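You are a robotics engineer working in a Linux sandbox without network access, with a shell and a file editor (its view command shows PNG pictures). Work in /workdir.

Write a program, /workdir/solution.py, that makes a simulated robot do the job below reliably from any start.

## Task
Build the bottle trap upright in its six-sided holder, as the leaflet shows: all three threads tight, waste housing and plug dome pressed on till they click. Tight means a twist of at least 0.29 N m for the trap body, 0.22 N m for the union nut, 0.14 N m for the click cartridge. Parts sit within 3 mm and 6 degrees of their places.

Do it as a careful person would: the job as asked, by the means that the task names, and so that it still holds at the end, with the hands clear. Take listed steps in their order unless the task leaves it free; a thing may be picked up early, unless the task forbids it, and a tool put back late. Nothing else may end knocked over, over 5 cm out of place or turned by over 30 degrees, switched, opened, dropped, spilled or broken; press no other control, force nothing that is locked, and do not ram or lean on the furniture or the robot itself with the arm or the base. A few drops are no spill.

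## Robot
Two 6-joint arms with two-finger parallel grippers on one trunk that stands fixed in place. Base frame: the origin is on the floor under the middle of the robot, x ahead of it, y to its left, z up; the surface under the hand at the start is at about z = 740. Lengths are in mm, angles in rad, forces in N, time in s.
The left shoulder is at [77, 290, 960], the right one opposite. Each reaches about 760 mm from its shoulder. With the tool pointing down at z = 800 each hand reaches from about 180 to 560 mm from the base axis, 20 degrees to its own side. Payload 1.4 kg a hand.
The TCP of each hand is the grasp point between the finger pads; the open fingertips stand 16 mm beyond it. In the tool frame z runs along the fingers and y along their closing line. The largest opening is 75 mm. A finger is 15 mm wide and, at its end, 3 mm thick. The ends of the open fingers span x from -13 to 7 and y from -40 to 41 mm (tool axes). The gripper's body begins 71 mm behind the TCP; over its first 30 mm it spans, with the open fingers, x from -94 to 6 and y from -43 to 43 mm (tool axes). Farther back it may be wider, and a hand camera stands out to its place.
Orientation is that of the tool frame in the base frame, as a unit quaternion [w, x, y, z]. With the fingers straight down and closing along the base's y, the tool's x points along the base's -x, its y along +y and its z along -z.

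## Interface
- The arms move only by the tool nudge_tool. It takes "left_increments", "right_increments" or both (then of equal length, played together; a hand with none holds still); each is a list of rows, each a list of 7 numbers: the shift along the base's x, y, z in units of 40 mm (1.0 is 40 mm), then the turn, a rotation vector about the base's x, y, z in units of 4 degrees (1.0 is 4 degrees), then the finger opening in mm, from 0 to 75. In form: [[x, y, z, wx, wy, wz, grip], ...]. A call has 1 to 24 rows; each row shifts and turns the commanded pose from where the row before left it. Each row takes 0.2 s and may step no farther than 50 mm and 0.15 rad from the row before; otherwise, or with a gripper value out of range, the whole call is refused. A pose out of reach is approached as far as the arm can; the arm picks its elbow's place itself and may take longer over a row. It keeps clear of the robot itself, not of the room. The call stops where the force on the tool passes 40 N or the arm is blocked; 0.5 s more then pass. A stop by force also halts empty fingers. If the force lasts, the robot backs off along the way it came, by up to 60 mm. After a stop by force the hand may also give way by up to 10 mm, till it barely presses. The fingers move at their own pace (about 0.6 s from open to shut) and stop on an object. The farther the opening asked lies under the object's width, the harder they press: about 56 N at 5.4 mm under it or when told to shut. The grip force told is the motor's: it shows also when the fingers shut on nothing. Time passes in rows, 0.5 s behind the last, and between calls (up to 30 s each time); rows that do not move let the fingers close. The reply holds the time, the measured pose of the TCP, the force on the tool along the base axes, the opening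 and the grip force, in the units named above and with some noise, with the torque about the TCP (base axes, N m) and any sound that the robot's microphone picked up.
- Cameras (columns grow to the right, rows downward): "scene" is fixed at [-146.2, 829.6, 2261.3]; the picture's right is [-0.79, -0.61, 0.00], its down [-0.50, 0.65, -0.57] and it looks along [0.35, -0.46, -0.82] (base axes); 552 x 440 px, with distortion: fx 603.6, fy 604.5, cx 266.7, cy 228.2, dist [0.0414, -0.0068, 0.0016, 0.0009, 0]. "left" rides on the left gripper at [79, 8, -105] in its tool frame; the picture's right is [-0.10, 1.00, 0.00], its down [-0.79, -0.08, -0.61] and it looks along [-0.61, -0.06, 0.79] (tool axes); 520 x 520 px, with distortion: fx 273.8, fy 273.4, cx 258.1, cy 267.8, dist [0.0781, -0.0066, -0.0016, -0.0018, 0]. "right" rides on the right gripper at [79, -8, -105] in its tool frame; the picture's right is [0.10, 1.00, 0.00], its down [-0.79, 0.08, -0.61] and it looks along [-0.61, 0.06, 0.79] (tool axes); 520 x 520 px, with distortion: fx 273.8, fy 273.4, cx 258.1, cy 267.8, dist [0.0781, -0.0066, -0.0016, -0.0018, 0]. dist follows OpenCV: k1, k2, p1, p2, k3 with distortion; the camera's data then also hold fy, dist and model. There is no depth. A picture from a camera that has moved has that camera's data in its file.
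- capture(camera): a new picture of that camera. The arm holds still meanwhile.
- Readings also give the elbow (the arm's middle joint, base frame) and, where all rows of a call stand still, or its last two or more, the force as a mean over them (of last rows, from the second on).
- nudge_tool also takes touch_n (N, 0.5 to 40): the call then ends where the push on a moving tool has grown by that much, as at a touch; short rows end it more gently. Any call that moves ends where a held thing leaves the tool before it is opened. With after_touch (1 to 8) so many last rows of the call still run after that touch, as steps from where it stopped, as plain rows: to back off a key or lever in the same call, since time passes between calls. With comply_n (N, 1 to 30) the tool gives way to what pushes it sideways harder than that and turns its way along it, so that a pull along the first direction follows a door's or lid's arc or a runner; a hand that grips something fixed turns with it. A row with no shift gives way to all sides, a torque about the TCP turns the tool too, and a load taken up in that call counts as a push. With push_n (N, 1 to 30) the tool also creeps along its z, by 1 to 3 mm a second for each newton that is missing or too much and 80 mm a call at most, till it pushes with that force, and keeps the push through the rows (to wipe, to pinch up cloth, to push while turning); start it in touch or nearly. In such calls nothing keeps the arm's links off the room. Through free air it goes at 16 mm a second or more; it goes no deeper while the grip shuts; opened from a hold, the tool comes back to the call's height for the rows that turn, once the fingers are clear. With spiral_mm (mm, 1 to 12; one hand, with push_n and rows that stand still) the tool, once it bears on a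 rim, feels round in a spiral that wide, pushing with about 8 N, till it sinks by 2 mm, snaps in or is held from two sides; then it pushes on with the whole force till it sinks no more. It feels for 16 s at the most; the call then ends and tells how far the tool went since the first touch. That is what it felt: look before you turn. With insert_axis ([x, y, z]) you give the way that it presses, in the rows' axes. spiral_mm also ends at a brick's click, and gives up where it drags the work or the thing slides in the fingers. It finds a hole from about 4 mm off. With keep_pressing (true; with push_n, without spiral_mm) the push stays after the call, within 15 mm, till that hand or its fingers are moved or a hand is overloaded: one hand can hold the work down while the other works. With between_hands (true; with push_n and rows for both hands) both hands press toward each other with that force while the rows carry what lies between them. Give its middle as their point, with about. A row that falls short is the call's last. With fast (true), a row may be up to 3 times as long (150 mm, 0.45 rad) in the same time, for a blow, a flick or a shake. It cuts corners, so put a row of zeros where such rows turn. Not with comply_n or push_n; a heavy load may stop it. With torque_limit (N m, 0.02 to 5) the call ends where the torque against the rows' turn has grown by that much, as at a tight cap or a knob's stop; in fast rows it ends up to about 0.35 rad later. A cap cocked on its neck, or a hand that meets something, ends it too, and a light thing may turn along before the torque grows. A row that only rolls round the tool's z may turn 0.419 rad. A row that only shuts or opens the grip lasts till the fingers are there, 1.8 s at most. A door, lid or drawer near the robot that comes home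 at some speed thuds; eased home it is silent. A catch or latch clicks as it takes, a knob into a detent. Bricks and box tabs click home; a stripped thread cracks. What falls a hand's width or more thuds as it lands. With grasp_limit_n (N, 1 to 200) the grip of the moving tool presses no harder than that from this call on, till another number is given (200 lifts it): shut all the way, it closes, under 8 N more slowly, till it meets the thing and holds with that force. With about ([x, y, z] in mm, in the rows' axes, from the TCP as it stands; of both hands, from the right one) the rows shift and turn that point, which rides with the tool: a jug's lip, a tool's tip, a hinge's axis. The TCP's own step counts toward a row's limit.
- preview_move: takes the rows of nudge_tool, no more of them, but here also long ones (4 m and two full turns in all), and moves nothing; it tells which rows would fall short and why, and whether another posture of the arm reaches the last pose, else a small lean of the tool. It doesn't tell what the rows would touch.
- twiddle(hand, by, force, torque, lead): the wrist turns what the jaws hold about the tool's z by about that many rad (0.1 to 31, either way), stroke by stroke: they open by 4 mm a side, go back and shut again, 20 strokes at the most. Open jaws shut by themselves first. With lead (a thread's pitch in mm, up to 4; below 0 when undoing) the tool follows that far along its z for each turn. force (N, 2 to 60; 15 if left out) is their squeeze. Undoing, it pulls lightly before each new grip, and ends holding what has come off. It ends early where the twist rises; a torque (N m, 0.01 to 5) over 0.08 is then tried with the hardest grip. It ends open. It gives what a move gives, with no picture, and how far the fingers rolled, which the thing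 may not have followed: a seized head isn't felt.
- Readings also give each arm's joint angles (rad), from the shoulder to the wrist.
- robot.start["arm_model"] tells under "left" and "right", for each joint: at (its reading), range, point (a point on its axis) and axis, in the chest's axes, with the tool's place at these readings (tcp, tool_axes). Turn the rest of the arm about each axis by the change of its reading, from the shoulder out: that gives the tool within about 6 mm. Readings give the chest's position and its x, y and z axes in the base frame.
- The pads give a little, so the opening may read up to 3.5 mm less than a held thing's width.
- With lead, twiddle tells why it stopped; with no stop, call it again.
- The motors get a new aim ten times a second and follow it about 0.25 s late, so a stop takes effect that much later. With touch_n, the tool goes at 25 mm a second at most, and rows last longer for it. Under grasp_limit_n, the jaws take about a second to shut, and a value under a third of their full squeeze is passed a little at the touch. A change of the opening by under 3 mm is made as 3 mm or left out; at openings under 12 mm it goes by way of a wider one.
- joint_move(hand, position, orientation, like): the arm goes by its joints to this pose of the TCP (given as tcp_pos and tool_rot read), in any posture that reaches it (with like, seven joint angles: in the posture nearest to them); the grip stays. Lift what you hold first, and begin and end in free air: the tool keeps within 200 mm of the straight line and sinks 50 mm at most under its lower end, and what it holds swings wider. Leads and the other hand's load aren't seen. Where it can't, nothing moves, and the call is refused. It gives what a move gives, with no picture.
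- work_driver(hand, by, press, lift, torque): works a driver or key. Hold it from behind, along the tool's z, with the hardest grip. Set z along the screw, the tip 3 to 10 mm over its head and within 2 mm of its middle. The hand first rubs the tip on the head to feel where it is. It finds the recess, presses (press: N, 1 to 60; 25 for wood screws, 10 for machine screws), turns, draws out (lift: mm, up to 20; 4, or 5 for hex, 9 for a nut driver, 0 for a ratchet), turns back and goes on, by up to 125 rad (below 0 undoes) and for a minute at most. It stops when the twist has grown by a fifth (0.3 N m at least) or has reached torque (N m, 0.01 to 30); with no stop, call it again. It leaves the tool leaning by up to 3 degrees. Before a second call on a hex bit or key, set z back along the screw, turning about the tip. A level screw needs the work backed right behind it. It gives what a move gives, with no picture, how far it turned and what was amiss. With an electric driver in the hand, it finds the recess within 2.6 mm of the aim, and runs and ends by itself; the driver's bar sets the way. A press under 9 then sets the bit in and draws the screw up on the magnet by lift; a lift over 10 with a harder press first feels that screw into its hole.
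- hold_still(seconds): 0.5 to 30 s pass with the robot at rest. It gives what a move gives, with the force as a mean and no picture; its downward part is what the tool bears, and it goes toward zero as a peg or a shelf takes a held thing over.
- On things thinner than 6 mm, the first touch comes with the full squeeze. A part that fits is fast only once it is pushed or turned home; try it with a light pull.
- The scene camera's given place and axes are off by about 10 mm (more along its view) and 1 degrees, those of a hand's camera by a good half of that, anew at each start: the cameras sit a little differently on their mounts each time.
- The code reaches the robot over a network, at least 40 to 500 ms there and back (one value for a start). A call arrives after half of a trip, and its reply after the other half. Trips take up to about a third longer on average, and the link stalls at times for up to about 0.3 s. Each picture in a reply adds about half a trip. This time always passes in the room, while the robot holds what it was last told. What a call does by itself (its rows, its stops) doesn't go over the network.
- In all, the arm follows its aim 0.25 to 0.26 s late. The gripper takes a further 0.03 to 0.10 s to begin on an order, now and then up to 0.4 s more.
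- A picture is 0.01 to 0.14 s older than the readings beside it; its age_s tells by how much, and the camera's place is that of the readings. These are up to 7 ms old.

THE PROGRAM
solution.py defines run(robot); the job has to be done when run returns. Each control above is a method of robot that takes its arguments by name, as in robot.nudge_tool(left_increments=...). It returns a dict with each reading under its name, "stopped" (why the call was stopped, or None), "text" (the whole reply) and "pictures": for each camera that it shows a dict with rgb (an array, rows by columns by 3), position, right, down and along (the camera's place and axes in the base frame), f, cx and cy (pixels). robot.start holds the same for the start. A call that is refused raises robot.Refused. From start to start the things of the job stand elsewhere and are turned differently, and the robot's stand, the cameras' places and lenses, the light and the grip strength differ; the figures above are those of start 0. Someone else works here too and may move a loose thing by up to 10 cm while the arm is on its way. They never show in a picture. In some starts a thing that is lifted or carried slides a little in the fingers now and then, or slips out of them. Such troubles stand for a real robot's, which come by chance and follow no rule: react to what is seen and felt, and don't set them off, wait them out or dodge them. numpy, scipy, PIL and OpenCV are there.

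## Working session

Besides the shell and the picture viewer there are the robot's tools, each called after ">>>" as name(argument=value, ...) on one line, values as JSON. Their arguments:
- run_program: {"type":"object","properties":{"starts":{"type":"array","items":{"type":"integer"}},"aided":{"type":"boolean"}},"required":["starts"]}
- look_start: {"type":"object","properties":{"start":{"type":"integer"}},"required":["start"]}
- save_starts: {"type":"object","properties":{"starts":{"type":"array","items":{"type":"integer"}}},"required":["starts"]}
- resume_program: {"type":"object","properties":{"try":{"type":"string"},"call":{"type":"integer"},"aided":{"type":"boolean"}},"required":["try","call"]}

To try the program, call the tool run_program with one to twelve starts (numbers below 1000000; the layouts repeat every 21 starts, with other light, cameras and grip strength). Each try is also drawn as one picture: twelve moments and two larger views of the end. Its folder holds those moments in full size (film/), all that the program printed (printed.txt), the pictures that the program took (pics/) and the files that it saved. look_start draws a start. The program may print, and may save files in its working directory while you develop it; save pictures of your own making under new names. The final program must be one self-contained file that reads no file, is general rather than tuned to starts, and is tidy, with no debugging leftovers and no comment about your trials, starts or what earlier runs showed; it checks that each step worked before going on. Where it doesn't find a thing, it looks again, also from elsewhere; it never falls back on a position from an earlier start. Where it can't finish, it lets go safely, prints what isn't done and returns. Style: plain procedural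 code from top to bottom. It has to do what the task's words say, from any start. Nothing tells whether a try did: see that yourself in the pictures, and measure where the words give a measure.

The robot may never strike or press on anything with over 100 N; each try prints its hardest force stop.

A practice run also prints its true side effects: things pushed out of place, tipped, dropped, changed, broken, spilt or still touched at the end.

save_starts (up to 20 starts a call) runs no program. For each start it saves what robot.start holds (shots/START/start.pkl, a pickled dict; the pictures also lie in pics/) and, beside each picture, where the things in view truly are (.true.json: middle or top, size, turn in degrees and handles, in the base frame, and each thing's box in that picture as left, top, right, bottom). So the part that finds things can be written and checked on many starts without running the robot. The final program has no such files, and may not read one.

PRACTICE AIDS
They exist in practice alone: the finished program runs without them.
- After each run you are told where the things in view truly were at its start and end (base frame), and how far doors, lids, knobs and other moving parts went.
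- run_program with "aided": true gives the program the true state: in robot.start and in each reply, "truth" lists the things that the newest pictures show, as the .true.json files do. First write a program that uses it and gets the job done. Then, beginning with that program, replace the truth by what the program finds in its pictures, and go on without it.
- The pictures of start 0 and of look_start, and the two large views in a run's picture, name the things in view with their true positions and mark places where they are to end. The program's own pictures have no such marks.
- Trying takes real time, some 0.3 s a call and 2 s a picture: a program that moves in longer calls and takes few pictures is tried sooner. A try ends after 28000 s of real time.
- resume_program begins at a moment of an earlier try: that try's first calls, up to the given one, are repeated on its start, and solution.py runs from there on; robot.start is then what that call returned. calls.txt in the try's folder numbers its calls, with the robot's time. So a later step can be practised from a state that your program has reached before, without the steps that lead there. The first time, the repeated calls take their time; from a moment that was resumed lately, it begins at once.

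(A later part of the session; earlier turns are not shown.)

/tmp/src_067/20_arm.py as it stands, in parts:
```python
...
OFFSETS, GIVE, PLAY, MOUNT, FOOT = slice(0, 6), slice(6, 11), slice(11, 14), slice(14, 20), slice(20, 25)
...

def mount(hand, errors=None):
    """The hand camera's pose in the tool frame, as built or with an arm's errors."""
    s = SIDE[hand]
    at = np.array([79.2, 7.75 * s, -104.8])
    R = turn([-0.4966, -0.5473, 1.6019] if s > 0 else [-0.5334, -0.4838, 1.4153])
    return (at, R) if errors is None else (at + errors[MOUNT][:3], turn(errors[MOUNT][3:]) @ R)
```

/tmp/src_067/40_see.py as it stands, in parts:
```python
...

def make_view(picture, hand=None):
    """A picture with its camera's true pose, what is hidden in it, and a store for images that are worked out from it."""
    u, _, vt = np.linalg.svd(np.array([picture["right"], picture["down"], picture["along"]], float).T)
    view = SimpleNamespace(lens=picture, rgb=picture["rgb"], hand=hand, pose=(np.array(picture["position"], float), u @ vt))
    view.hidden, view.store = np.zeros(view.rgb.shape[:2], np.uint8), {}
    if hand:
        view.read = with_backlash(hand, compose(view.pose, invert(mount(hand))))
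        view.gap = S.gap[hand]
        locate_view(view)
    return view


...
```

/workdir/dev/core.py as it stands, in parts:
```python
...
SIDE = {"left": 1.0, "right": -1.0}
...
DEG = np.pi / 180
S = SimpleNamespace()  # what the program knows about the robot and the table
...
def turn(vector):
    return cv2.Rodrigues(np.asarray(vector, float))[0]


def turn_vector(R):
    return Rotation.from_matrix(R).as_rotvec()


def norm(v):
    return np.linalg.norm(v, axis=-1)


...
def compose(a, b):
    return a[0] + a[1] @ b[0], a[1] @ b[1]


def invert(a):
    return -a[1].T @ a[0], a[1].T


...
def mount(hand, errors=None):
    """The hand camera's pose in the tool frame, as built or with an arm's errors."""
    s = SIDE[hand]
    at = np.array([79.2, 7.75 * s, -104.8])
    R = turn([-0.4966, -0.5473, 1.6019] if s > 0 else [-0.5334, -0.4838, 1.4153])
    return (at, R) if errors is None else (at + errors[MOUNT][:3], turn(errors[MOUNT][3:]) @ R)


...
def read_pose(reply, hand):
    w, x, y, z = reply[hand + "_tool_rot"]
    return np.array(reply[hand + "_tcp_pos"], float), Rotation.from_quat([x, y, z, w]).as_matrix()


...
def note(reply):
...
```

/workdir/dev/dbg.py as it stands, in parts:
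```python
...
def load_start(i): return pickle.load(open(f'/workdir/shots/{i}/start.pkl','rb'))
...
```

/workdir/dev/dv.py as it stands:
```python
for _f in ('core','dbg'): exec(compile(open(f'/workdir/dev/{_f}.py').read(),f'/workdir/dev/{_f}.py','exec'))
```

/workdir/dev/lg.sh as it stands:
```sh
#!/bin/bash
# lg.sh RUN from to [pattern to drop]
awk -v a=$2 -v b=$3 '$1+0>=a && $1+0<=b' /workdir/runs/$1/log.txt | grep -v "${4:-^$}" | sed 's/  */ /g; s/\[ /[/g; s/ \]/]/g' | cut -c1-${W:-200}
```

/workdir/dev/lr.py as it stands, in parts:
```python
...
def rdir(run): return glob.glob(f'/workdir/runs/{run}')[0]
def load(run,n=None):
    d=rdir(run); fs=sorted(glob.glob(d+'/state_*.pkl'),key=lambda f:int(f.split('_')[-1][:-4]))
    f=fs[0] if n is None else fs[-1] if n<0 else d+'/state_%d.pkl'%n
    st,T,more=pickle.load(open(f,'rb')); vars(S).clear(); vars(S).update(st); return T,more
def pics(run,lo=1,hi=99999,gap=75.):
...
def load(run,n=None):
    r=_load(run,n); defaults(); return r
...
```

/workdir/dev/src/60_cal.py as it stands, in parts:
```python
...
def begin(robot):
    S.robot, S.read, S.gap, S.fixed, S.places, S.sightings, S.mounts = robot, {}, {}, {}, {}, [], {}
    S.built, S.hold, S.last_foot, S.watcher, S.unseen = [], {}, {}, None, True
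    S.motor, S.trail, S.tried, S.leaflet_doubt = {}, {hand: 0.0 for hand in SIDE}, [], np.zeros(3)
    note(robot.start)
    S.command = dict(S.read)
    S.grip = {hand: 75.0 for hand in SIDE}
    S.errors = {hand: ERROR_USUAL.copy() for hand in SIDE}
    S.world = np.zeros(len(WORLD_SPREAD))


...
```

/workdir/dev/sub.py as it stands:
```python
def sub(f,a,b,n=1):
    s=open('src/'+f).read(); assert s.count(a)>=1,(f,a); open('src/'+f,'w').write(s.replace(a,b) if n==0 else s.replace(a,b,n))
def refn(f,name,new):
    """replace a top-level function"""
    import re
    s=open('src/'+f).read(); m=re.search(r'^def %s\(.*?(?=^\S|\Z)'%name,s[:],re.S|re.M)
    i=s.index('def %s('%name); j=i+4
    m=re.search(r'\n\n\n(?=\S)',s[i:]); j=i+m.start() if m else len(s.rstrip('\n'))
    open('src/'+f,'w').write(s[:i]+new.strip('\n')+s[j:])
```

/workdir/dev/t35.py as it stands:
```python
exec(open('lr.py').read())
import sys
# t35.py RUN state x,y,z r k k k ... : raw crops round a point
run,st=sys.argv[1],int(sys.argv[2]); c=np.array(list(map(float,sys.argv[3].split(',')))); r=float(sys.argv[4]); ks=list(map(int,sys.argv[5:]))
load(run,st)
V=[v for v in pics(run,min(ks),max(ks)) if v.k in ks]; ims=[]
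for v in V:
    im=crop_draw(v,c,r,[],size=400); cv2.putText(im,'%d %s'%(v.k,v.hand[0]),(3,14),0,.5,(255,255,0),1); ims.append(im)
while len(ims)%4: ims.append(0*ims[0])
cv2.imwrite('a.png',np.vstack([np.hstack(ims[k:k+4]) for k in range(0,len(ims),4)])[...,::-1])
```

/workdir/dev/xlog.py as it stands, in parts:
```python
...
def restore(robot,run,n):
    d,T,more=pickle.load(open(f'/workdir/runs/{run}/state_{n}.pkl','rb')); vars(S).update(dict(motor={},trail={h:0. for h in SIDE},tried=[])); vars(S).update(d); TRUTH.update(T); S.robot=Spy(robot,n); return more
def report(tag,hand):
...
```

```bash
cd /workdir/dev && export OMP_NUM_THREADS=1 && cat > /tmp/t.py <<'E'
exec(open('lr.py').read())
for i in range(0,40,4):
    st=load_start(i); out=[]
    for h in SIDE:
        p=st['pictures'][h]; u,_,vt=np.linalg.svd(np.array([p["right"],p["down"],p["along"]],float).T)
        m=compose(invert(read_pose(st,h)),(np.array(p['position']),u@vt))
        out+=[(m[0]-mount(h)[0]).round(1),(turn_vector(m[1]@mount(h)[1].T)/DEG).round(2)]
    print(i,*out)
import bisect
for s in range(96,108):
    run='068_start%d'%s; load(run)
    R={r[1]:r[2] for r in pickle.load(open(rdir(run)+'/rec.pkl','rb')) if r[0]=='n'}; ks=sorted(R)
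    RR=[r for r in pickle.load(open(rdir(run)+'/rec.pkl','rb')) if r[0]=='r']
    D={h:[] for h in SIDE}
    for r in RR:
        k=ks[bisect.bisect(ks,r[1])-1]; d=compose(invert(R[k][r[2]]),r[5]); D[r[2]].append(np.r_[d[0],turn_vector(d[1])/DEG])
    print(s,*[(h[0],np.median(D[h],0).round(1),np.std(D[h],0)[:3].round(1)) for h in SIDE])
E
python3 /tmp/t.py | sed 's/array//g'
```

```text
0 [-0.1 -0.7  0.1] [-0.01 -0.07 -0.03] [0.1 0.3 0.1] [-0.01 -0.09 -0.  ]
4 [-0.4  0.4 -0.1] [0.07 0.09 0.02] [ 0.3 -0.5  0. ] [ 0.06  0.04 -0.04]
8 [ 0.  -0.1 -0. ] [ 0.02  0.02 -0.01] [ 0.5 -0.4  0.1] [ 0.03  0.01 -0.08]
12 [-0.1  0.3  0. ] [-0.07 -0.04 -0.07] [-0.  -0.2  0. ] [-0.04 -0.02  0.  ]
16 [-0.4  0.  -0.1] [-0.03  0.01 -0.03] [ 0.4 -0.3 -0. ] [-0.   -0.04 -0.04]
20 [-0.6 -0.7  0.8] [-0.02  0.09 -0.07] [-0.1  0.3 -0.1] [ 0.01  0.1  -0.  ]
24 [-0.2 -0.2 -0. ] [ 0.1  -0.14  0.06] [0.3 0.4 0.2] [ 0.02 -0.13  0.04]
28 [ 0.5 -0.  -0.1] [ 0.05  0.13 -0.01] [-0.2  0.1  0.1] [ 0.06  0.11 -0.06]
32 [ 0.4 -0.4  0.2] [-0.12 -0.14  0.11] [-0.3  0.1  0.1] [-0.08 -0.07  0.07]
36 [-0.6  0.4 -0.2] [-0.09  0.01 -0.04] [ 0.4 -0.5 -0. ] [-0.02  0.07 -0.15]
96 ('l', ([-0.5,  0.3,  0.5,  0. , -0. , -0.1]), ([0.2, 0.2, 0.2])) ('r', ([ 2.9, -0.1,  2.1,  0. ,  0.1, -0. ]), ([0.2, 0.3, 0.3]))
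97 ('l', ([-0.1,  0.2,  0.2,  0.1,  0. ,  0. ]), ([0.3, 0.2, 0.2])) ('r', ([ 0.2,  0. , -0.1, -0. , -0. ,  0.1]), ([0.3, 0.2, 0.2]))
98 ('l', ([ 0.4,  0.2, -0.2, -0.1,  0.1, -0. ]), ([0.4, 0.3, 0.3])) ('r', ([-0.2, -0.1, -0.1, -0.1, -0.1,  0. ]), ([0.3, 0.3, 0.2]))
99 ('l', ([ 0.2,  0.3, -0.1,  0. , -0. , -0.2]), ([0.1, 0.1, 0.2])) ('r', ([ 0. ,  0.4,  0.1, -0.1,  0. , -0.1]), ([0.2, 0.2, 0.1]))
100 ('l', ([ 0. , -0.5,  0.2,  0.1,  0.1, -0.1]), ([0.2, 0.2, 0.2])) ('r', ([-0.1,  0. ,  0.4, -0. ,  0.1,  0.1]), ([0.2, 0.2, 0.2]))
101 ('l', ([-0.4, -0.1,  0.3,  0. , -0.1, -0. ]), ([0.3, 0.2, 0.2])) ('r', ([ 0.2,  0.3,  0.1,  0. ,  0. , -0. ]), ([0.2, 0.2, 0.2]))
102 ('l', ([ 0.2,  0.3,  0.2, -0. ,  0.1,  0.1]), ([0.3, 0.2, 0.2])) ('r', ([ 0.1,  0.1, -0.3, -0.1, -0.1,  0. ]), ([0.3, 0.2, 0.2]))
103 ('l', ([ 0. , -0.6,  0. ,  0.1,  0. , -0.1]), ([0.2, 0.2, 0.3])) ('r', ([ 0.1,  0.2,  0.5, -0. ,  0.1,  0. ]), ([0.2, 0.1, 0.2]))
104 ('l', ([-0. , -0.2, -0. , -0.1, -0. , -0. ]), ([0.2, 0.2, 0.2])) ('r', ([-0.2,  0.2,  0.1, -0. ,  0. , -0.1]), ([0.2, 0.2, 0.2]))
105 ('l', ([ 0. ,  0.1, -0.4,  0. , -0. , -0.1]), ([0.3, 0.2, 0.2])) ('r', ([ 0.1, -0.2,  0.1, -0. ,  0. , -0. ]), ([0.3, 0.2, 0.2]))
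106 ('l', ([-0. , -0.5,  0. ,  0.1, -0. , -0.1]), ([0.2, 0.2, 0.2])) ('r', ([-0. ,  0.1,  0.3,  0. ,  0.1, -0. ]), ([0.2, 0.2, 0.2]))
107 ('l', ([ 0. ,  0.2, -0.3,  0.1, -0. ,  0.1]), ([0.2, 0.2, 0.2])) ('r', ([ 0.1, -0.4, -0.1,  0.1, -0. , -0. ]), ([0.2, 0.2, 0.2]))
```

```bash
cd /workdir/dev && export OMP_NUM_THREADS=1 && cat > /tmp/t.py <<'E'
exec(open('lr.py').read())
import bisect
run='068_start96'; load(run)
R={r[1]:r[2] for r in pickle.load(open(rdir(run)+'/rec.pkl','rb')) if r[0]=='n'}; ks=sorted(R)
for v in pics(run,1,110):
    if v.hand=='right':
        k=ks[bisect.bisect(ks,v.k)-1]; d=compose(invert(R[k][v.hand]),v.read); print(v.k,d[0].round(1),(turn_vector(d[1])/DEG).round(1))
for run in sorted(glob.glob('/workdir/runs/0[4-6]*')):
    try: RR=pickle.load(open(run+'/rec.pkl','rb'))
    except Exception: continue
    R={r[1]:r[2] for r in RR if r[0]=='n'}; ks=sorted(R); D={h:[] for h in SIDE}
    for r in RR:
        if r[0]=='r':
            k=ks[bisect.bisect(ks,r[1])-1]; d=compose(invert(R[k][r[2]]),r[5]); D[r[2]].append(np.r_[d[0],turn_vector(d[1])/DEG])
    m=[np.median(D[h],0) for h in SIDE if D[h]]
    if m and max(norm(x[:3]) for x in m)>0.8: print(run.split('/')[-1],*[x.round(1) for x in m])
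E
python3 /tmp/t.py | sed 's/array//g'
```

```text
31 [2.7 0.5 2. ] [-0.1  0.1 -0.2]
33 [3.  1.1 2.1] [-0.1  0.  -0.2]
35 [2.2 1.3 2.4] [-0.   0.1 -0.1]
37 [ 4.1 -0.7  1.2] [ 0.  -0.  -0.1]
39 [ 2.8 -0.6  1.9] [-0.   0.1  0. ]
41 [3.2 0.1 1.8] [0.1 0.1 0.1]
43 [ 2.8 -1.   2.6] [0.1 0.1 0. ]
45 [2.9 0.1 2.4] [0.1 0.1 0. ]
47 [2.8 1.  1.6] [-0.   0.  -0.2]
49 [2.1 0.3 2.1] [-0.2 -0.1 -0.1]
51 [3.7 0.9 1.5] [-0.1  0.1 -0.2]
53 [ 3.6 -0.4  1.6] [-0.1  0.  -0.2]
72 [2.8 0.5 1.9] [-0.   0.1 -0.3]
74 [ 4.  -0.3  1.6] [-0.   0.  -0.2]
76 [2.9 0.3 1.6] [ 0.1  0.  -0. ]
78 [ 2.9 -0.2  2.2] [ 0.  0. -0.]
80 [ 3.4 -0.5  1.9] [0.3 0.1 0.1]
82 [3.2 0.3 1.7] [ 0.   0.1 -0.1]
84 [2.4 1.4 2.8] [-0.1 -0.  -0.3]
86 [ 2.7 -0.3  1.8] [ 0.1  0.  -0.1]
90 [3.4 1.1 2.2] [ 0.1  0.1 -0.2]
96 [2.8 0.4 2.2] [ 0.   0.1 -0.1]
100 [ 3.  -0.3  2.4] [ 0.  -0.  -0.1]
068_start96 [-0.5  0.3  0.5  0.  -0.  -0.1] [ 2.9 -0.1  2.1  0.   0.1 -0. ]
```

>>> save_starts(starts=[96])

```text
shots/96: start.pkl, pics/000_scene.true.json, pics/000_right.true.json, pics/000_left.true.json
```

```bash
cd /workdir/dev && export OMP_NUM_THREADS=1 && cat > /tmp/t.py <<'E'
exec(open('lr.py').read())
for i in [96]+list(range(40)):
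    st=load_start(i); out=[]
    for h in SIDE:
        p=st['pictures'][h]; u,_,vt=np.linalg.svd(np.array([p["right"],p["down"],p["along"]],float).T)
        m=compose(invert(read_pose(st,h)),(np.array(p['position']),u@vt))
        out+=[(m[0]-mount(h)[0]).round(1),(turn_vector(m[1]@mount(h)[1].T)/DEG).round(2)]
    if i==96 or max(norm(out[0]),norm(out[2]))>1: print(i,*out)
st=load_start(96); print({k:v for k,v in st['pictures']['right'].items() if k!='rgb'}); print(st['text'][:900])
E
python3 /tmp/t.py
```

```text
96 [-0.7 -0.3  0.1] [0.04 0.01 0.01] [ 2.9 -0.3  2. ] [ 0.09  0.03 -0.07]
7 [-1.2  0.2  0.9] [ 0.03  0.11 -0.01] [-0.4 -0.2  0.1] [-0.02  0.02  0.05]
15 [-0.4 -0.2  0.1] [-0.08 -0.07  0.06] [ 2.6 -0.4  1.6] [-0.03 -0.03 -0.06]
20 [-0.6 -0.7  0.8] [-0.02  0.09 -0.07] [-0.1  0.3 -0.1] [ 0.01  0.1  -0.  ]
{'position': array([ 203.5, -431.2, 1061.9]), 'right': array([-0.09,  1.  , -0.01]), 'down': array([0.79, 0.08, 0.61]), 'along': array([ 0.61,  0.05, -0.79]), 'f': 273.8, 'cx': 258.1, 'cy': 267.8, 'fy': 273.4, 'dist': array([ 0.08, -0.01, -0.  , -0.  ,  0.  ]), 'model': 'radial', 'age_s': 0.023}
time: 0.0
left_tcp_pos: [294.2, 158.1, 1002.5]
left_tool_rot: [0.0, 0.001, 1.0, -0.002]
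left_contact_force: [-0.2, 0.1, -0.3]
left_torque: [-0.01, 0.03, -0.04]
left_finger_gap: 74.9
left_grasp_force: 0.0
left_joint angles: [0.471, 0.155, 0.0, 1.569, 1.415, 1.567, 0.468]
left_elbow: [114.1, 272.0, 1221.1]
right_tcp_pos: [285.8, -424.5, 959.2]
right_tool_rot: [0.001, 0.002, 1.0, -0.005]
right_contact_force: [0.4, -0.5, -0.1]
right_torque: [0.01, -0.01, -0.03]
right_finger_gap: 74.9
right_grasp_force: 0.1
right_joint angles: [-0.428, 0.094, 0.0, 1.81, 1.232, 1.58, -0.426]
right_elbow: [101.1, -318.9, 1223.0]
chest position: [0.1, -0.1, 959.9]
chest axes: [[1.0, -0.0002, 0.0], [0.0002, 1.0, 0.0], [0.0, 0.0, 1.0]]
```

```bash
cd /workdir/dev && export OMP_NUM_THREADS=1 && python3 - <<'E'
exec(open('sub.py').read())
refn('20_arm.py','mount','''
def mount(hand, errors=None):
    """The hand camera's pose in the tool frame, as it is given or with an arm's errors."""
    at, R = S.given_mount[hand]
    return (at, R) if errors is None else (at + errors[MOUNT][:3], turn(errors[MOUNT][3:]) @ R)
''')
sub('60_cal.py',"""    note(robot.start)
""","""    S.given_mount = {hand: compose(invert(read_pose(robot.start, hand)), given_pose(robot.start["pictures"][hand])) for hand in SIDE}
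    note(robot.start)
""")
sub('40_see.py','''def make_view(picture, hand=None):
    """A picture with its camera's true pose, what is hidden in it, and a store for images that are worked out from it."""
    u, _, vt = np.linalg.svd(np.array([picture["right"], picture["down"], picture["along"]], float).T)
    view = SimpleNamespace(lens=picture, rgb=picture["rgb"], hand=hand, pose=(np.array(picture["position"], float), u @ vt))
''','''def given_pose(picture):
    u, _, vt = np.linalg.svd(np.array([picture["right"], picture["down"], picture["along"]], float).T)
    return np.array(picture["position"], float), u @ vt


def make_view(picture, hand=None):
    """A picture with its camera's true pose, what is hidden in it, and a store for images that are worked out from it."""
    view = SimpleNamespace(lens=picture, rgb=picture["rgb"], hand=hand, pose=given_pose(picture))
''')
s=open('lr.py').read()
s=s.replace("dict(motor={},trail={h:0. for h in SIDE},tried=[])","dict(motor={},trail={h:0. for h in SIDE},tried=[],last_foot={},given_mount=OLD_MOUNT)")
open('lr.py','w').write(s)
s=open('xlog.py').read()
s=s.replace("dict(motor={},trail={h:0. for h in SIDE},tried=[])","dict(motor={},trail={h:0. for h in SIDE},tried=[],last_foot={},given_mount=OLD_MOUNT)")
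open('xlog.py','w').write(s)
open('dbg.py','a').write("\nOLD_MOUNT={h:(np.array([79.2,7.75*s,-104.8]),turn([-0.4966,-0.5473,1.6019] if s>0 else [-0.5334,-0.4838,1.4153])) for h,s in SIDE.items()}\n")
E
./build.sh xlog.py
W=200 ./lg.sh 068_start99 85 520 "reg \|see " 
```

```text
 85 found 40 missing [] cup 0.70[498. 324. 769.] seal 0.92[465. -68. 756.] body 0.72[299. 134. 770.] tube 0.53[408. 531. 787.] washer 0.81[460. -155. 758.] nut 0.63[399. 58. 752.] housing 0.78[583. 23
 85 holder [517.68 100.7 740.] 0.15190819611119807 leaflet [690.35 222.22 739.18] T[cup [501.0, 322.0] yaw 36.0 tilt 0 z [740.0, 798.0]] T[seal [467.0, -69.0] yaw -91.0 tilt 0 z [754.0, 758.0]] T[body
 85 ===== build_in cup t139 cpu68
 85 direct cup 147 0.99
 85 take cup left 0 [345. 30. 0.] q2 1.96
 88 resting cup 14 0.70/220 [2. -0.6 -1.5] [-0.1 0.1 0.4] T[cup [501.0, 322.0] yaw 36.0 tilt 0 z [740.0, 798.0]]
 93 resting cup 4 0.60/220 [0.2 -0.3 -0.5] [-0.1 0.4 -0.4] T[cup [501.0, 322.0] yaw 36.0 tilt 0 z [740.0, 798.0]]
 100 held cup 0.53/216 [-0.6 0. 0.7] [0. 0. -0.] gap 53.8 T[cup [485.0, 323.0] yaw 36.0 tilt 0 z [790.0, 849.0]]
 100 taken True gap 53.8
 100 ===== put_in cup left t186 cpu74
 101 !! stopped in row 4 (left hand): the held thing left the tool; the commanded pose is now the measured one stopped in row 4 (left hand): the held thing left the tool; the commanded pose is now the
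 101 TROUBLE the cup slipped out of the fingers
 101 ===== build_in cup t188 cpu74
 101 FIND AGAIN cup [504. 240. 837.] T[cup [425.0, 274.0] yaw 103.0 tilt 90 z [740.0, 796.0]]
 106 found 2 missing [] cup 0.74[423. 273. 768.]
 110 found 4 missing [] cup 0.76[423. 273. 767.]
 110 found again [451. 281. 766.] [-0.97 -0.25 0.02] T[cup [426.0, 274.0] yaw -77.0 tilt 90 z [740.0, 796.0]]
 110 direct cup 58 0.00
 110 ===== shift_part cup t213 cpu105
 110 move cup 0.97 [360. 360. 740.]
 110 take cup left 0 [91. -48. 0.] q2 2.49
 112 resting cup 14 0.79/186 [1. -0.1 -0.1] [0.8 -0.6 -1.] T[cup [426.0, 274.0] yaw -77.0 tilt 90 z [740.0, 796.0]]
 120 resting cup 4 0.82/140 [0.6 -0.3 -1.7] [-0.3 1.4 -0.4] T[cup [426.0, 274.0] yaw -77.0 tilt 90 z [740.0, 796.0]]
 126 held cup 0.82/154 [-0.3 -0. 0.1] [-0. 0. -0.] gap 55.2 T[cup [406.0, 270.0] yaw 28.0 tilt 90 z [787.0, 844.0]]
 126 taken True gap 55.2
 141 lowered 11.5 of 14.0 at [358.3 362.4 775.9] lag [-1.1 1.5 -3.8] F [-0.7, -0.7, 6.2] T [0.31, 0.36, -0.11] gap 55.0
 145 resting cup 20 0.85/169 [1.1 -1.3 0.3] [0.1 0.1 18.9] T[cup [362.0, 355.0] yaw 131.0 tilt 0 z [740.0, 798.0]]
 145 direct cup 149 0.98
 145 take cup left 0 [330. 30. 0.] q2 2.54
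 147 resting cup 14 0.69/219 [-0.2 -3. -0.] [-0. 0.1 -20.8] T[cup [362.0, 355.0] yaw 131.0 tilt 0 z [740.0, 798.0]]
 151 resting cup 4 0.57/220 [1. 0.8 -1.] [-0.1 0. 4.2] T[cup [362.0, 355.0] yaw 131.0 tilt 0 z [740.0, 798.0]]
 161 held cup 0.58/222 [-0.5 0. 0.1] [-0. 0. 0.] gap 55.2 T[cup [347.0, 353.0] yaw 131.0 tilt 0 z [790.0, 848.0]]
 161 taken True gap 55.2
 161 ===== put_in cup left t289 cpu109
 164 watch right [433. -53. 858.]
 183 lowered 14.5 of 13.0 at [515. 102.9 787.1] lag [1.3 0.9 -1.5] F [0.3, -0.5, 4.8] T [0.01, 0.05, -0.01] gap 55.2
 186 ===== check_seat cup left t315 cpu112
 188 SEAT cup 0.75 [1.3 -0.2 -1.4] [0.9 0.5]
 188 ===== build_in seal t315 cpu113
 188 direct seal 372 0.58
 188 take seal left 0 [285. 30. 0.] q2 1.06
 192 resting seal 14 0.87/126 [0.3 -1.7 -1.5] [-0. 0.2 0.] T[seal [467.0, -69.0] yaw -91.0 tilt 0 z [754.0, 758.0]]
 195 resting seal 4 0.82/112 [-0. -0.7 0.4] [-0.1 0.2 0.] T[seal [467.0, -69.0] yaw -91.0 tilt 0 z [754.0, 758.0]]
 200 held seal 0.82/107 [0.1 0.2 0.5] [0.1 0.9 -0.] gap 2.9 T[seal [463.0, -57.0] yaw -90.0 tilt 1 z [802.0, 808.0]]
 200 taken True gap 2.9
 200 ===== put_in seal left t340 cpu118
 201 !! stopped in row 8 (left hand): the held thing left the tool; the commanded pose is now the measured one stopped in row 8 (left hand): the held thing left the tool; the commanded pose is now the
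 201 TROUBLE the seal slipped out of the fingers
 201 ===== build_in seal t344 cpu118
 201 FIND AGAIN seal [516. 99. 838.] T[seal [511.0, 80.0] yaw -32.0 tilt 71 z [752.0, 825.0]]
 206 found 2 missing ['seal'] seal 0.24
 214 found 6 missing ['seal'] seal 0.00
 246 found 22 missing ['seal'] seal 0.09
 246 found 22 missing [] seal 0.37[468. -148. 761.] body 0.67[300. 131. 767.] tube 0.49[408. 529. 788.] washer 0.81[462. -156. 757.] nut 0.67[401. 58. 751.] housing 0.74[585. 234. 763.] gasket 0.69[60
 246 found again [468. -148. 759.] [0.21 -0.24 0.95] T[seal [511.0, 80.0] yaw -32.0 tilt 71 z [752.0, 825.0]]
 246 direct seal 181 0.49
 246 take seal left 0 [315. 56. 0.] q2 1.08
 250 resting seal 14 0.34/120 [3.6 2.2 -0.7] [1. -1.2 16.4] T[seal [511.0, 80.0] yaw -32.0 tilt 71 z [752.0, 825.0]]
 255 resting seal 4 0.29/87 [-0.7 0.7 -2.9] [0.4 -0.5 -1.5] T[seal [511.0, 80.0] yaw -32.0 tilt 71 z [752.0, 825.0]]
 259 resting seal 4 0.33/88 [0.3 0.1 0.1] [-0.1 0.1 0.4] T[seal [511.0, 80.0] yaw -32.0 tilt 71 z [752.0, 825.0]]
 263 taken False gap 23.0
 263 direct seal 113 0.56
 263 take seal right 0 [345. 43. 0.] q2 1.95
 268 resting seal 14 0.38/126 [-2.4 -3.9 -0.1] [-0.4 0.8 11.8] T[seal [511.0, 80.0] yaw -32.0 tilt 71 z [752.0, 825.0]]
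 273 resting seal 4 0.33/120 [-1.2 -0.2 -2.] [-0.8 -1.4 0.2] T[seal [511.0, 80.0] yaw -32.0 tilt 71 z [752.0, 825.0]]
 280 resting seal 4 0.37/107 [0.1 -0.9 0.3] [-0.5 -0.3 0.8] T[seal [511.0, 80.0] yaw -32.0 tilt 71 z [752.0, 825.0]]
 289 taken False gap 23.0
 289 direct seal 84 0.23
 289 ===== shift_part seal t500 cpu238
 289 move seal 0.10 [480. 400. 740.]
 289 take seal left 0 [285. 48. 0.] q2 0.85
 293 resting seal 14 0.34/126 [3.9 0.7 0.4] [-1. -1.5 31.6] T[seal [511.0, 80.0] yaw -32.0 tilt 71 z [752.0, 825.0]]
 298 resting seal 4 0.29/107 [-0.8 -1.1 0.7] [-0.1 -1.2 0.6] T[seal [511.0, 80.0] yaw -32.0 tilt 71 z [752.0, 825.0]]
 302 taken False gap 23.0
 302 direct seal 82 0.39
 302 take seal left 0 [225. 52. 0.] q2 0.96
 304 resting seal 14 0.31/118 [-1.9 -1.3 1.8] [-0.2 -1.8 -9.2] T[seal [511.0, 80.0] yaw -32.0 tilt 71 z [752.0, 825.0]]
 312 resting seal 4 0.30/98 [-0.7 0.2 -0.3] [-0.4 1. 0.4] T[seal [511.0, 80.0] yaw -32.0 tilt 71 z [752.0, 825.0]]
 322 taken False gap 23.0
 322 direct seal 96 0.13
 322 ===== shift_part seal t547 cpu244
 322 move seal 0.08 [280. -40. 740.]
 322 take seal right 0 [285. 37. 0.] q2 1.52
 326 resting seal 14 0.34/124 [-1.5 -1. -0.7] [1.2 0.7 -2.1] T[seal [511.0, 80.0] yaw -32.0 tilt 71 z [752.0, 825.0]]
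 333 resting seal 4 0.34/112 [0.5 -0.3 2.4] [0.8 -0.4 -1.4] T[seal [511.0, 80.0] yaw -32.0 tilt 71 z [752.0, 825.0]]
 334 resting seal 4 0.31/112 [0.3 -0.4 0.1] [0.5 0. -0.9] T[seal [511.0, 80.0] yaw -32.0 tilt 71 z [752.0, 825.0]]
 338 taken False gap 23.0
 338 direct seal 180 0.11
 338 ===== shift_part seal t576 cpu249
 338 move seal 0.06 [280. 0. 740.]
 338 take seal right 0 [30. 43. 0.] q2 1.74
 340 resting seal 14 0.31/124 [6.1 -7.4 -1.3] [-1.1 -1.5 22.] T[seal [511.0, 80.0] yaw -32.0 tilt 71 z [752.0, 825.0]]
 349 resting seal 4 0.24/111 [-1.3 0.3 0.2] [-1.2 0.5 1.5] T[seal [511.0, 80.0] yaw -32.0 tilt 71 z [752.0, 825.0]]
 355 held seal 0.32/102 [-0. 0.2 -0.1] [0.4 -0.1 -0.4] gap 2.4 T[seal [511.0, 80.0] yaw -32.0 tilt 71 z [752.0, 825.0]]
 355 taken True gap 2.4
 365 lowered 2.0 of 14.0 at [259.2 -19.4 761.8] lag [1.8 -2.9 -6.8] F [-0.5, -3.5, 9.5] T [-0.08, 0.08, -0.04] gap 2.4
 369 resting seal 20 0.27/128 [-11. -3.3 -0.3] [-0. -0. -0.] T[seal [511.0, 80.0] yaw -32.0 tilt 71 z [752.0, 825.0]]
 369 direct seal 295 0.59
 369 take seal left 0 [210. 22. 0.] q2 2.13
 373 resting seal 14 0.21/126 [1.4 -10.8 0.7] [0. 0. -0.] T[seal [511.0, 80.0] yaw -32.0 tilt 71 z [752.0, 825.0]]
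 373 FIND AGAIN seal [280. 0. 740.] T[seal [511.0, 80.0] yaw -32.0 tilt 71 z [752.0, 825.0]]
 380 found 2 missing [] seal 0.37[520. 89. 766.]
 384 found 4 missing ['seal'] seal 0.31
 393 found 8 missing ['seal'] seal 0.22
 425 found 24 missing ['seal'] seal 0.27
 425 found 24 missing [] seal 0.49[607. -368. 742.] body 0.67[300. 133. 769.] tube 0.53[409. 531. 787.] washer 0.89[271. -7. 746.] nut 0.65[399. 57. 753.] housing 0.74[586. 232. 761.] gasket 0.53[603.
 425 found again [607. -368. 740.] [-0.01 0. 1.] T[seal [511.0, 80.0] yaw -32.0 tilt 71 z [752.0, 825.0]]
 425 taken False gap 74.7
 425 direct seal 4 0.00
 425 ===== shift_part seal t709 cpu374
 425 move seal 0.00 [320. -120. 740.]
 425 take seal right 0 [90. 0. 0.] q2 0.74
 429 resting seal 14 0.49/123 [-0.8 -2.4 -0.1] [0. -0. -0.] T[seal [511.0, 80.0] yaw -32.0 tilt 71 z [752.0, 825.0]]
 436 resting seal 4 0.44/109 [-0.5 3.1 -0.7] [-0.1 0. -0.] T[seal [511.0, 80.0] yaw -32.0 tilt 71 z [752.0, 825.0]]
 440 resting seal 4 0.42/109 [-0.2 1.7 -0.4] [-0.1 0. -0.] T[seal [511.0, 80.0] yaw -32.0 tilt 71 z [752.0, 825.0]]
 444 held seal 0.54/109 [-1.5 1.3 -0.2] [-1.7 1.7 -0.] gap 6.6 T[seal [511.0, 80.0] yaw -32.0 tilt 71 z [752.0, 825.0]]
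 444 taken True gap 6.6
 453 lowered 7.6 of 14.0 at [291.8 -118.8 758.5] lag [0.5 2.5 -5.7] F [0.1, 0.5, 13.3] T [0.09, 0.14, 0.02] gap 6.2
 457 resting seal 20 0.49/122 [-3.7 -3.9 0.9] [0. -0. -0.] T[seal [511.0, 80.0] yaw -32.0 tilt 71 z [752.0, 825.0]]
 457 TROUBLE the seal can't be picked up
 457 ===== build_in seal t780 cpu380
 457 direct seal 348 0.70
 457 take seal left 0 [330. 22. 0.] q2 1.49
 462 resting seal 14 0.54/126 [4. -11.1 -2.4] [0.1 0.1 0.] T[seal [511.0, 80.0] yaw -32.0 tilt 71 z [752.0, 825.0]]
 470 resting seal 4 0.54/114 [-1.1 -0.4 0.4] [0.1 0. 0.] T[seal [511.0, 80.0] yaw -32.0 tilt 71 z [752.0, 825.0]]
 474 held seal 0.61/106 [-6.4 0.4 1.] [0.9 1.7 -0.4] gap 6.7 T[seal [511.0, 80.0] yaw -32.0 tilt 71 z [752.0, 825.0]]
 474 taken True gap 6.7
 474 ===== put_in seal left t810 cpu385
 477 watch right [472. 20. 858.]
 501 ===== flatten_ring seal left t838 cpu391
 503 SEAT seal 0.21 [0.2 5.2 6.8] [1. 21.2]
 503 ===== check_seat seal left t838 cpu392
 505 SEAT seal 0.23 [0.1 5.2 6.8] [1.9 21.3]
 506 watch left [476. 123. 852.]
 508 SEAT seal 0.22 [1.5 0.1 8.1] [10.5 3.8]
 509 watch right [502. 10. 847.]
 511 SEAT seal 0.18 [3.9 5.6 6.7] [10.7 19.6]
 512 watch left [470. 105. 852.]
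 514 SEAT seal 0.18 [-0.1 1.1 6.4] [1.3 10.2]
 514 TROUBLE the seal doesn't sit in its place
 514 ===== build_in seal t850 cpu398
 514 FIND AGAIN seal [519. 100. 740.] T[seal [509.0, 79.0] yaw -32.0 tilt 70 z [753.0, 822.0]]
```

```bash
cd /workdir/dev && export OMP_NUM_THREADS=1 && grep capture ../runs/068_start99/calls.txt | awk '$1>=200 && $1<=390 {printf "%s ",$1}'; python3 t35.py 068_start99 201 515,90,780 80 203 204 205 206 208 210 378 380 382 384 477 478 479
```

```text
200 204 206 208 210 212 214 216 218 220 222 224 226 228 230 232 234 236 238 240 242 244 246 250 255 259 268 273 280 293 298 304 312 326 333 334 340 349 355 369 373 378 380 382 384 386 388 
```

View /workdir/dev/a.png

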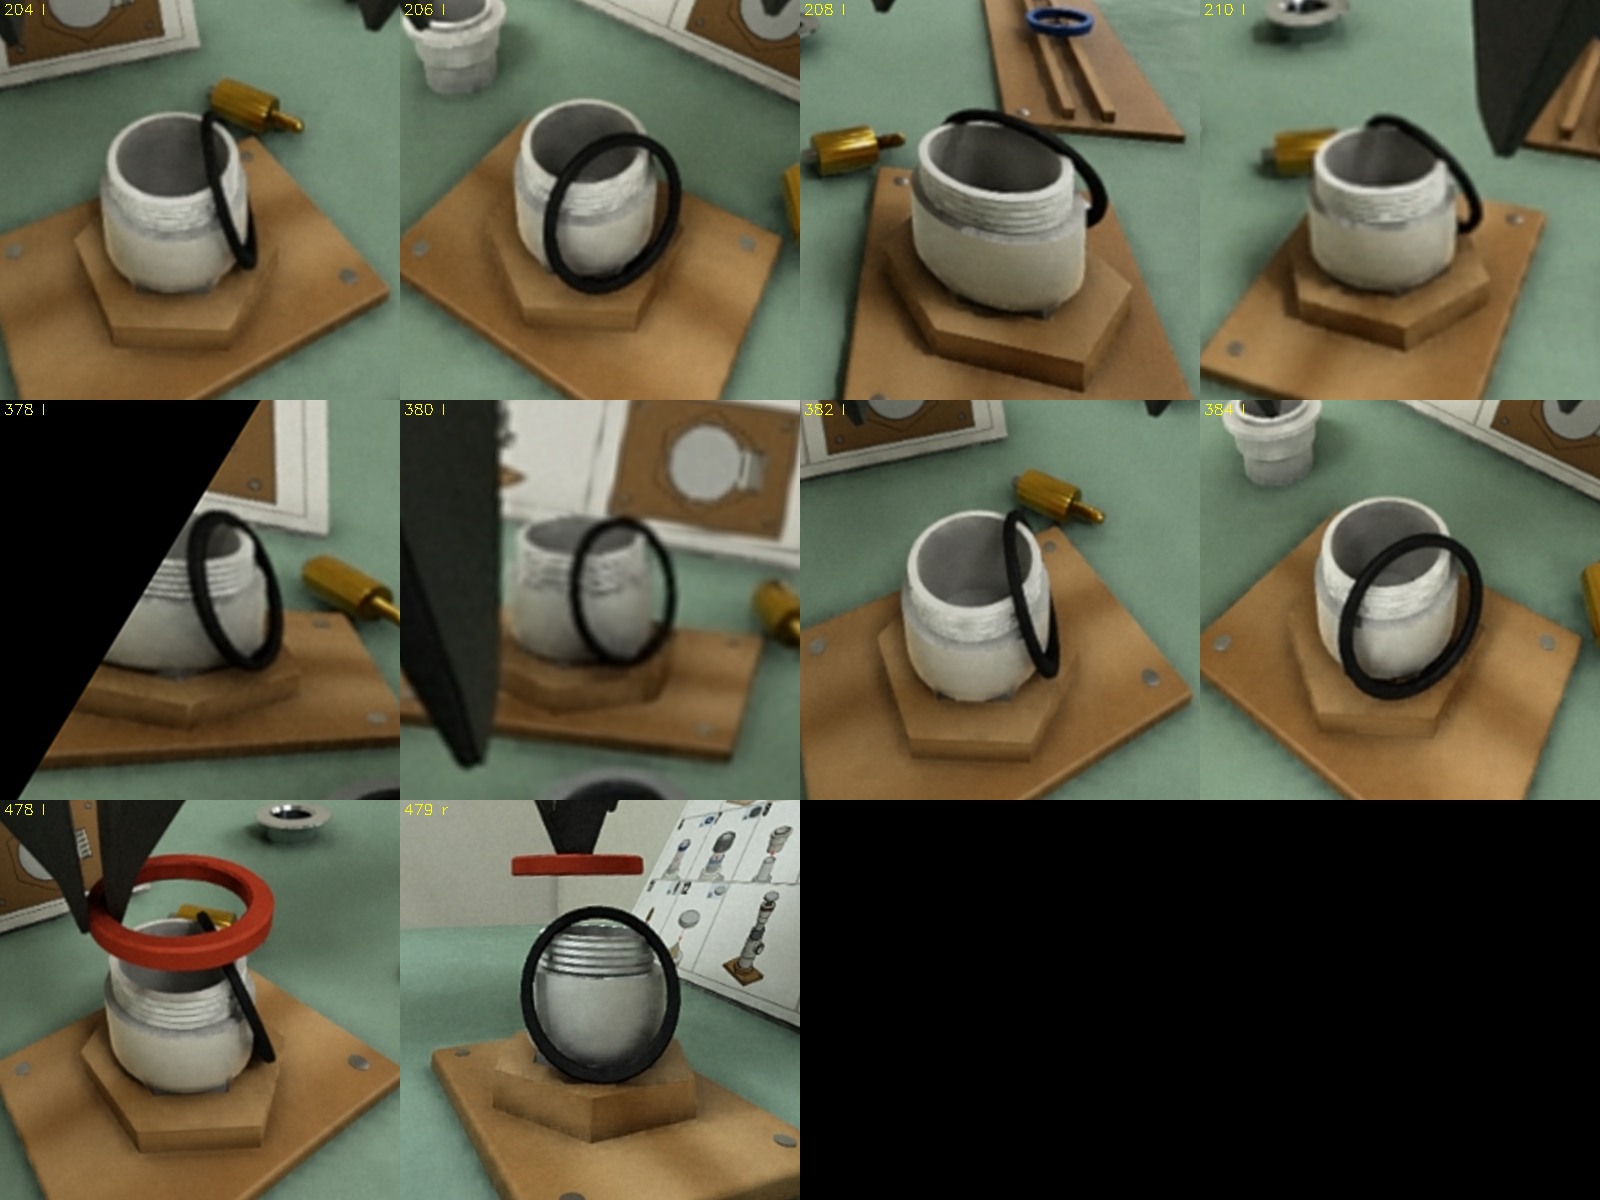

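```bash
cd /workdir/dev && export OMP_NUM_THREADS=1 && W=220 ./lg.sh 068_start102 710 1091 "reg \|see " | cut -c1-220; grep capture ../runs/068_start102/calls.txt | awk '$1>=780 && $1<=890 {printf "%s ",$1}'
```

```text
 710 SEAT housing 0.62 [0.5 0.2 -0.3] [0.3 0.3]
 710 ===== build_in gasket t1046 cpu131
 710 direct gasket 280 0.79
 710 take gasket right 1 [345. 30. 0.] q2 2.48
 714 resting gasket 14 0.09/118 [4.6 4.8 0.8] [-0. -0. -0.] T[gasket [376.0, -321.0] yaw -152.0 tilt 0 z [740.0, 748.0]]
 714 FIND AGAIN gasket [378. -384. 741.] T[gasket [376.0, -321.0] yaw -152.0 tilt 0 z [740.0, 748.0]]
 721 found 2 missing [] gasket 0.69[376. -322. 744.]
 725 found 4 missing [] gasket 0.69[376. -321. 745.]
 725 found again [376. -321. 741.] [0. 0. 1.] T[gasket [376.0, -321.0] yaw -152.0 tilt 0 z [740.0, 748.0]]
 725 taken False gap 74.7
 725 direct gasket 278 0.78
 725 take gasket right 1 [345. 30. 0.] q2 2.55
 728 resting gasket 14 0.60/120 [1.4 1. -1.4] [0. 0.1 0.] T[gasket [376.0, -321.0] yaw -152.0 tilt 0 z [740.0, 748.0]]
 737 resting gasket 4 0.63/106 [0.2 -1. -0.] [0. 0.1 0.] T[gasket [376.0, -321.0] yaw -152.0 tilt 0 z [740.0, 748.0]]
 741 !! stopped in row 1 (right hand): the force on the tool passed its limit at 43 N (the readings are from after the stop); the commanded pose is now the measured one stopped in row 1 (right hand): the force on the too
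 744 held gasket 0.60/98 [0.6 -0.2 0.9] [0.9 1.3 -0.5] gap 5.0 T[gasket [364.0, -318.0] yaw -150.0 tilt 0 z [791.0, 800.0]]
 744 taken True gap 5.0
 744 ===== put_in gasket right t1102 cpu137
 747 watch left [476. 11. 1028.]
 758 ===== flatten_ring gasket right t1125 cpu140
 760 SEAT gasket 0.52 [2. 0.3 -1.4] [1.7 -0.2]
 760 ===== check_seat gasket right t1125 cpu142
 762 SEAT gasket 0.52 [2. 0.3 -1.5] [1.7 -0.1]
 762 ===== build_in strainer t1125 cpu143
 762 direct strainer 53 0.95
 762 take strainer right 0 [345. 30. 0.] q2 1.08
 766 resting strainer 14 0.72/177 [0.5 1.9 -0.] [-0.1 -0. -0.] T[strainer [620.0, -434.0] yaw -120.0 tilt 0 z [740.0, 762.0]]
 775 resting strainer 4 0.60/177 [-0.4 -1.1 1.] [-0.1 -0. -0.] T[strainer [620.0, -434.0] yaw -120.0 tilt 0 z [740.0, 762.0]]
 785 held strainer 0.52/174 [0.1 -0. -0.] [-0. -0. 0.] gap 57.0 T[strainer [606.0, -431.0] yaw -120.0 tilt 0 z [791.0, 814.0]]
 785 taken True gap 57.0
 785 ===== put_in strainer right t1159 cpu145
 786 !! stopped in row 6 (right hand): the held thing left the tool; the commanded pose is now the measured one heard: thud | stopped in row 6 (right hand): the held thing left the tool; the commanded pose is now the mea
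 786 TROUBLE the strainer slipped out of the fingers
 786 ===== build_in strainer t1163 cpu145
 786 FIND AGAIN strainer [632. -300. 907.] T[strainer [562.0, -426.0] yaw 53.0 tilt 180 z [740.0, 762.0]]
 791 found 2 missing [] strainer 0.65[562. -426. 751.]
 795 found 4 missing [] strainer 0.63[561. -426. 753.]
 795 found again [561. -426. 764.] [-0. 0. -1.] T[strainer [562.0, -426.0] yaw 53.0 tilt 180 z [740.0, 762.0]]
 795 direct strainer 170 0.00
 795 ===== shift_part strainer t1178 cpu161
 795 move strainer 1.00 [317. -189. 770.]
 795 take strainer right 1 [180. -137. 0.] q2 1.82
 798 resting strainer 14 0.62/100 [1.8 -0.3 -2.5] [-0. 0.1 -0.] T[strainer [562.0, -426.0] yaw 53.0 tilt 180 z [740.0, 762.0]]
 804 resting strainer 4 0.72/91 [0.5 -0.3 -0.9] [-0.1 0.1 -0.] T[strainer [562.0, -426.0] yaw 53.0 tilt 180 z [740.0, 762.0]]
 813 held strainer 0.66/85 [-2.2 0. 0.] [-0. 0. 0.] gap 34.9 T[strainer [543.0, -424.0] yaw 52.0 tilt 179 z [790.0, 812.0]]
 813 taken True gap 34.9
 826 lowered 10.9 of 14.0 at [317.8 -191.7 777.5] lag [0.3 0.3 -2.4] F [0.4, 0.9, 1.4] T [-0.02, 0.05, -0.02] gap 34.9
 830 resting strainer 20 0.20/96 [-2.5 17.2 0.3] [1.5 0.3 -2.9] T[strainer [303.0, -170.0] yaw -91.0 tilt 57 z [723.0, 796.0]]
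 830 direct strainer 222 0.62
 830 take strainer right 0 [-0. 42. 0.] q2 2.01
 834 resting strainer 14 0.14/181 [4. 6.2 0.6] [0.6 0.1 -19.7] T[strainer [303.0, -170.0] yaw -91.0 tilt 57 z [723.0, 796.0]]
 834 FIND AGAIN strainer [317. -189. 770.] T[strainer [303.0, -170.0] yaw -91.0 tilt 57 z [723.0, 796.0]]
 840 found 2 missing [] strainer 0.39[622. -150. 759.]
 844 found 4 missing ['strainer'] strainer 0.38
 852 found 8 missing ['strainer'] strainer 0.31
 884 found 24 missing ['strainer'] strainer 0.30
 884 found 24 missing ['strainer'] strainer 0.30 cartridge 0.58[678. -243. 749.] dome 0.58[584. -235. 751.]
 884 TROUBLE the strainer isn't to be found
 884 ===== build_in strainer t1363 cpu256
 884 FIND AGAIN strainer [317. -189. 740.] T[strainer [303.0, -170.0] yaw -91.0 tilt 57 z [723.0, 796.0]]
 888 found 2 missing [] strainer 0.41[626. -155. 757.]
 892 found 4 missing ['strainer'] strainer 0.32
 901 found 8 missing ['strainer'] strainer 0.30
 933 found 24 missing ['strainer'] strainer 0.29
 933 found 24 missing ['strainer'] strainer 0.35 cartridge 0.61[678. -244. 749.] dome 0.60[582. -235. 751.]
 933 TROUBLE the strainer isn't to be found
 933 ===== build_in strainer t1519 cpu353
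 933 FIND AGAIN strainer [317. -189. 740.] T[strainer [303.0, -170.0] yaw -91.0 tilt 57 z [723.0, 796.0]]
 937 found 2 missing [] strainer 0.38[634. 82. 750.]
 941 found 4 missing ['strainer'] strainer 0.29
 949 found 8 missing ['strainer'] strainer 0.28
 981 found 24 missing [] strainer 0.35[653. -125. 772.]
 985 found 26 missing ['strainer'] strainer 0.32
 985 found 26 missing ['strainer'] strainer 0.32 cartridge 0.61[677. -245. 750.] dome 0.62[583. -236. 750.]
 985 TROUBLE the strainer isn't to be found
 985 ===== build_in strainer t1695 cpu468
 985 FIND AGAIN strainer [317. -189. 740.] T[strainer [303.0, -170.0] yaw -91.0 tilt 57 z [723.0, 796.0]]
 989 found 2 missing [] strainer 0.39[628. -153. 757.]
 993 found 4 missing ['strainer'] strainer 0.36
1001 found 8 missing ['strainer'] strainer 0.31
1033 found 24 missing [] strainer 0.34[662. 104. 772.]
1037 found 26 missing ['strainer'] strainer 0.30
1037 found 26 missing ['strainer'] strainer 0.37 cartridge 0.61[679. -243. 749.] dome 0.60[583. -234. 750.]
1037 TROUBLE the strainer isn't to be found
1037 ===== build_in strainer t1871 cpu584
1037 FIND AGAIN strainer [317. -189. 740.] T[strainer [303.0, -170.0] yaw -91.0 tilt 57 z [723.0, 796.0]]
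1041 found 2 missing [] strainer 0.40[627. -167. 757.]
1045 found 4 missing ['strainer'] strainer 0.30
1053 found 8 missing ['strainer'] strainer 0.30
1085 found 24 missing [] strainer 0.37[660. 28. 770.]
1089 found 26 missing [] strainer 0.37[659. 28. 771.]
1089 found again [659. 39. 772.] [-0.06 -1. -0.04] T[strainer [303.0, -170.0] yaw -91.0 tilt 57 z [723.0, 796.0]]
1089 direct strainer 0 0.00
1089 ===== shift_part strainer t2047 cpu672
1089 TROUBLE the strainer is out of reach
1091 END t2078 cpu672 T[cup [520.0, -100.0] yaw 27.0 tilt 0 z [748.0, 806.0]] T[seal [519.0, -100.0] yaw -149.0 tilt 0 z [792.0, 796.0]] T[body [528.0, -96.0] yaw 25.0 tilt 0 z [796.0, 868.0]] T[tube [521.0, -100.0] yaw 
785 789 791 793 795 798 804 813 830 834 838 840 842 844 846 848 850 852 854 856 858 860 862 864 866 868 870 872 874 876 878 880 882 884 886 888 890 
```

```bash
cd /workdir/runs && for d in 04[6-9]_* 05[0-9]_* 068_*; do [ -f $d/log.txt ] && grep -H -A2 "left the tool" $d/log.txt | grep "left the tool\|FIND AGAIN\|TROUBLE" | sed 's/  */ /g; s/log.txt//; s/: the held thing.*//' | cut -c1-150; done | grep -v TROUBLE; cat ../dev/xdrop.py; grep -h "held " 0[456]*/log.txt | awk '{print $3}' | wc -l
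```

```text
046_start21/: 101 !! stopped in row 3 (right hand)
052_start49/: 607 !! stopped in row 3 (left hand)
052_start49/- 607 FIND AGAIN housing [375. 312. 840.] T[housing [392.0, 313.0] yaw -44.0 tilt 0 z [740.0, 789.0]]
052_start51/:1033 !! stopped in row 2 (left hand)
052_start51/-1033 FIND AGAIN dome [609. -25. 776.] T[dome [623.0, -26.0] yaw 1.0 tilt 0 z [740.0, 762.0]]
052_start59/: 165 !! stopped in row 10 (right hand)
052_start59/- 165 FIND AGAIN seal [526. -39. 858.] T[seal [518.0, -128.0] yaw 66.0 tilt 3 z [745.0, 753.0]]
052_start62/: 560 !! stopped in row 3 (right hand)
052_start62/- 560 FIND AGAIN housing [630. -88. 835.] T[housing [665.0, -144.0] yaw -63.0 tilt 79 z [731.0, 799.0]]
055_start47/: 779 !! stopped in row 4 (right hand)
055_start53/: 910 !! stopped in row 15 (right hand)
055_start73/: 960 !! stopped in row 2 (left hand)
068_start102/: 786 !! stopped in row 6 (right hand)
068_start105/: 751 !! stopped in row 3 (right hand)
068_start99/: 101 !! stopped in row 4 (left hand)
068_start99/: 201 !! stopped in row 8 (left hand)
ARMED=[None]; DROPPED=set(); RNG=[None]; PDROP=0.65
_put_in0,_send0=put_in,send
def put_in(name,hand,yaw):
    if RNG[0] is None: RNG[0]=np.random.default_rng(int(1000*sum(S.robot.start['left_tcp_pos'])))
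    if name not in DROPPED:
        DROPPED.add(name); ARMED[0]=name if RNG[0].random()<PDROP else None
    return _put_in0(name,hand,yaw)
def send(hand,path,*a,**k):
    if ARMED[0] and hand in S.hold and len(path)>=4:
        ARMED[0]=None; n=int(RNG[0].integers(1,max(2,min(int(len(path)*0.7),16)))); rows=[]
        for i,pose in enumerate(path[:n+3]):
            b=S.command[hand]; rows.append([*((pose[0]-b[0])/40),*(turn_vector(pose[1]@b[1].T)/(4*DEG)),0. if i<=n else 75.]); S.command[hand]=pose
        note(S.robot.nudge_tool(**{hand+'_increments':np.array(rows).tolist()}))
        S.lost_at,S.grip[hand]=here(hand)[0],75.0
        log('DROPPED',S.hold[hand].name,n,len(path),S.lost_at.round())
        raise Trouble(f"the {S.hold.pop(hand).name} was dropped")
    return _send0(hand,path,*a,**k)
763
```

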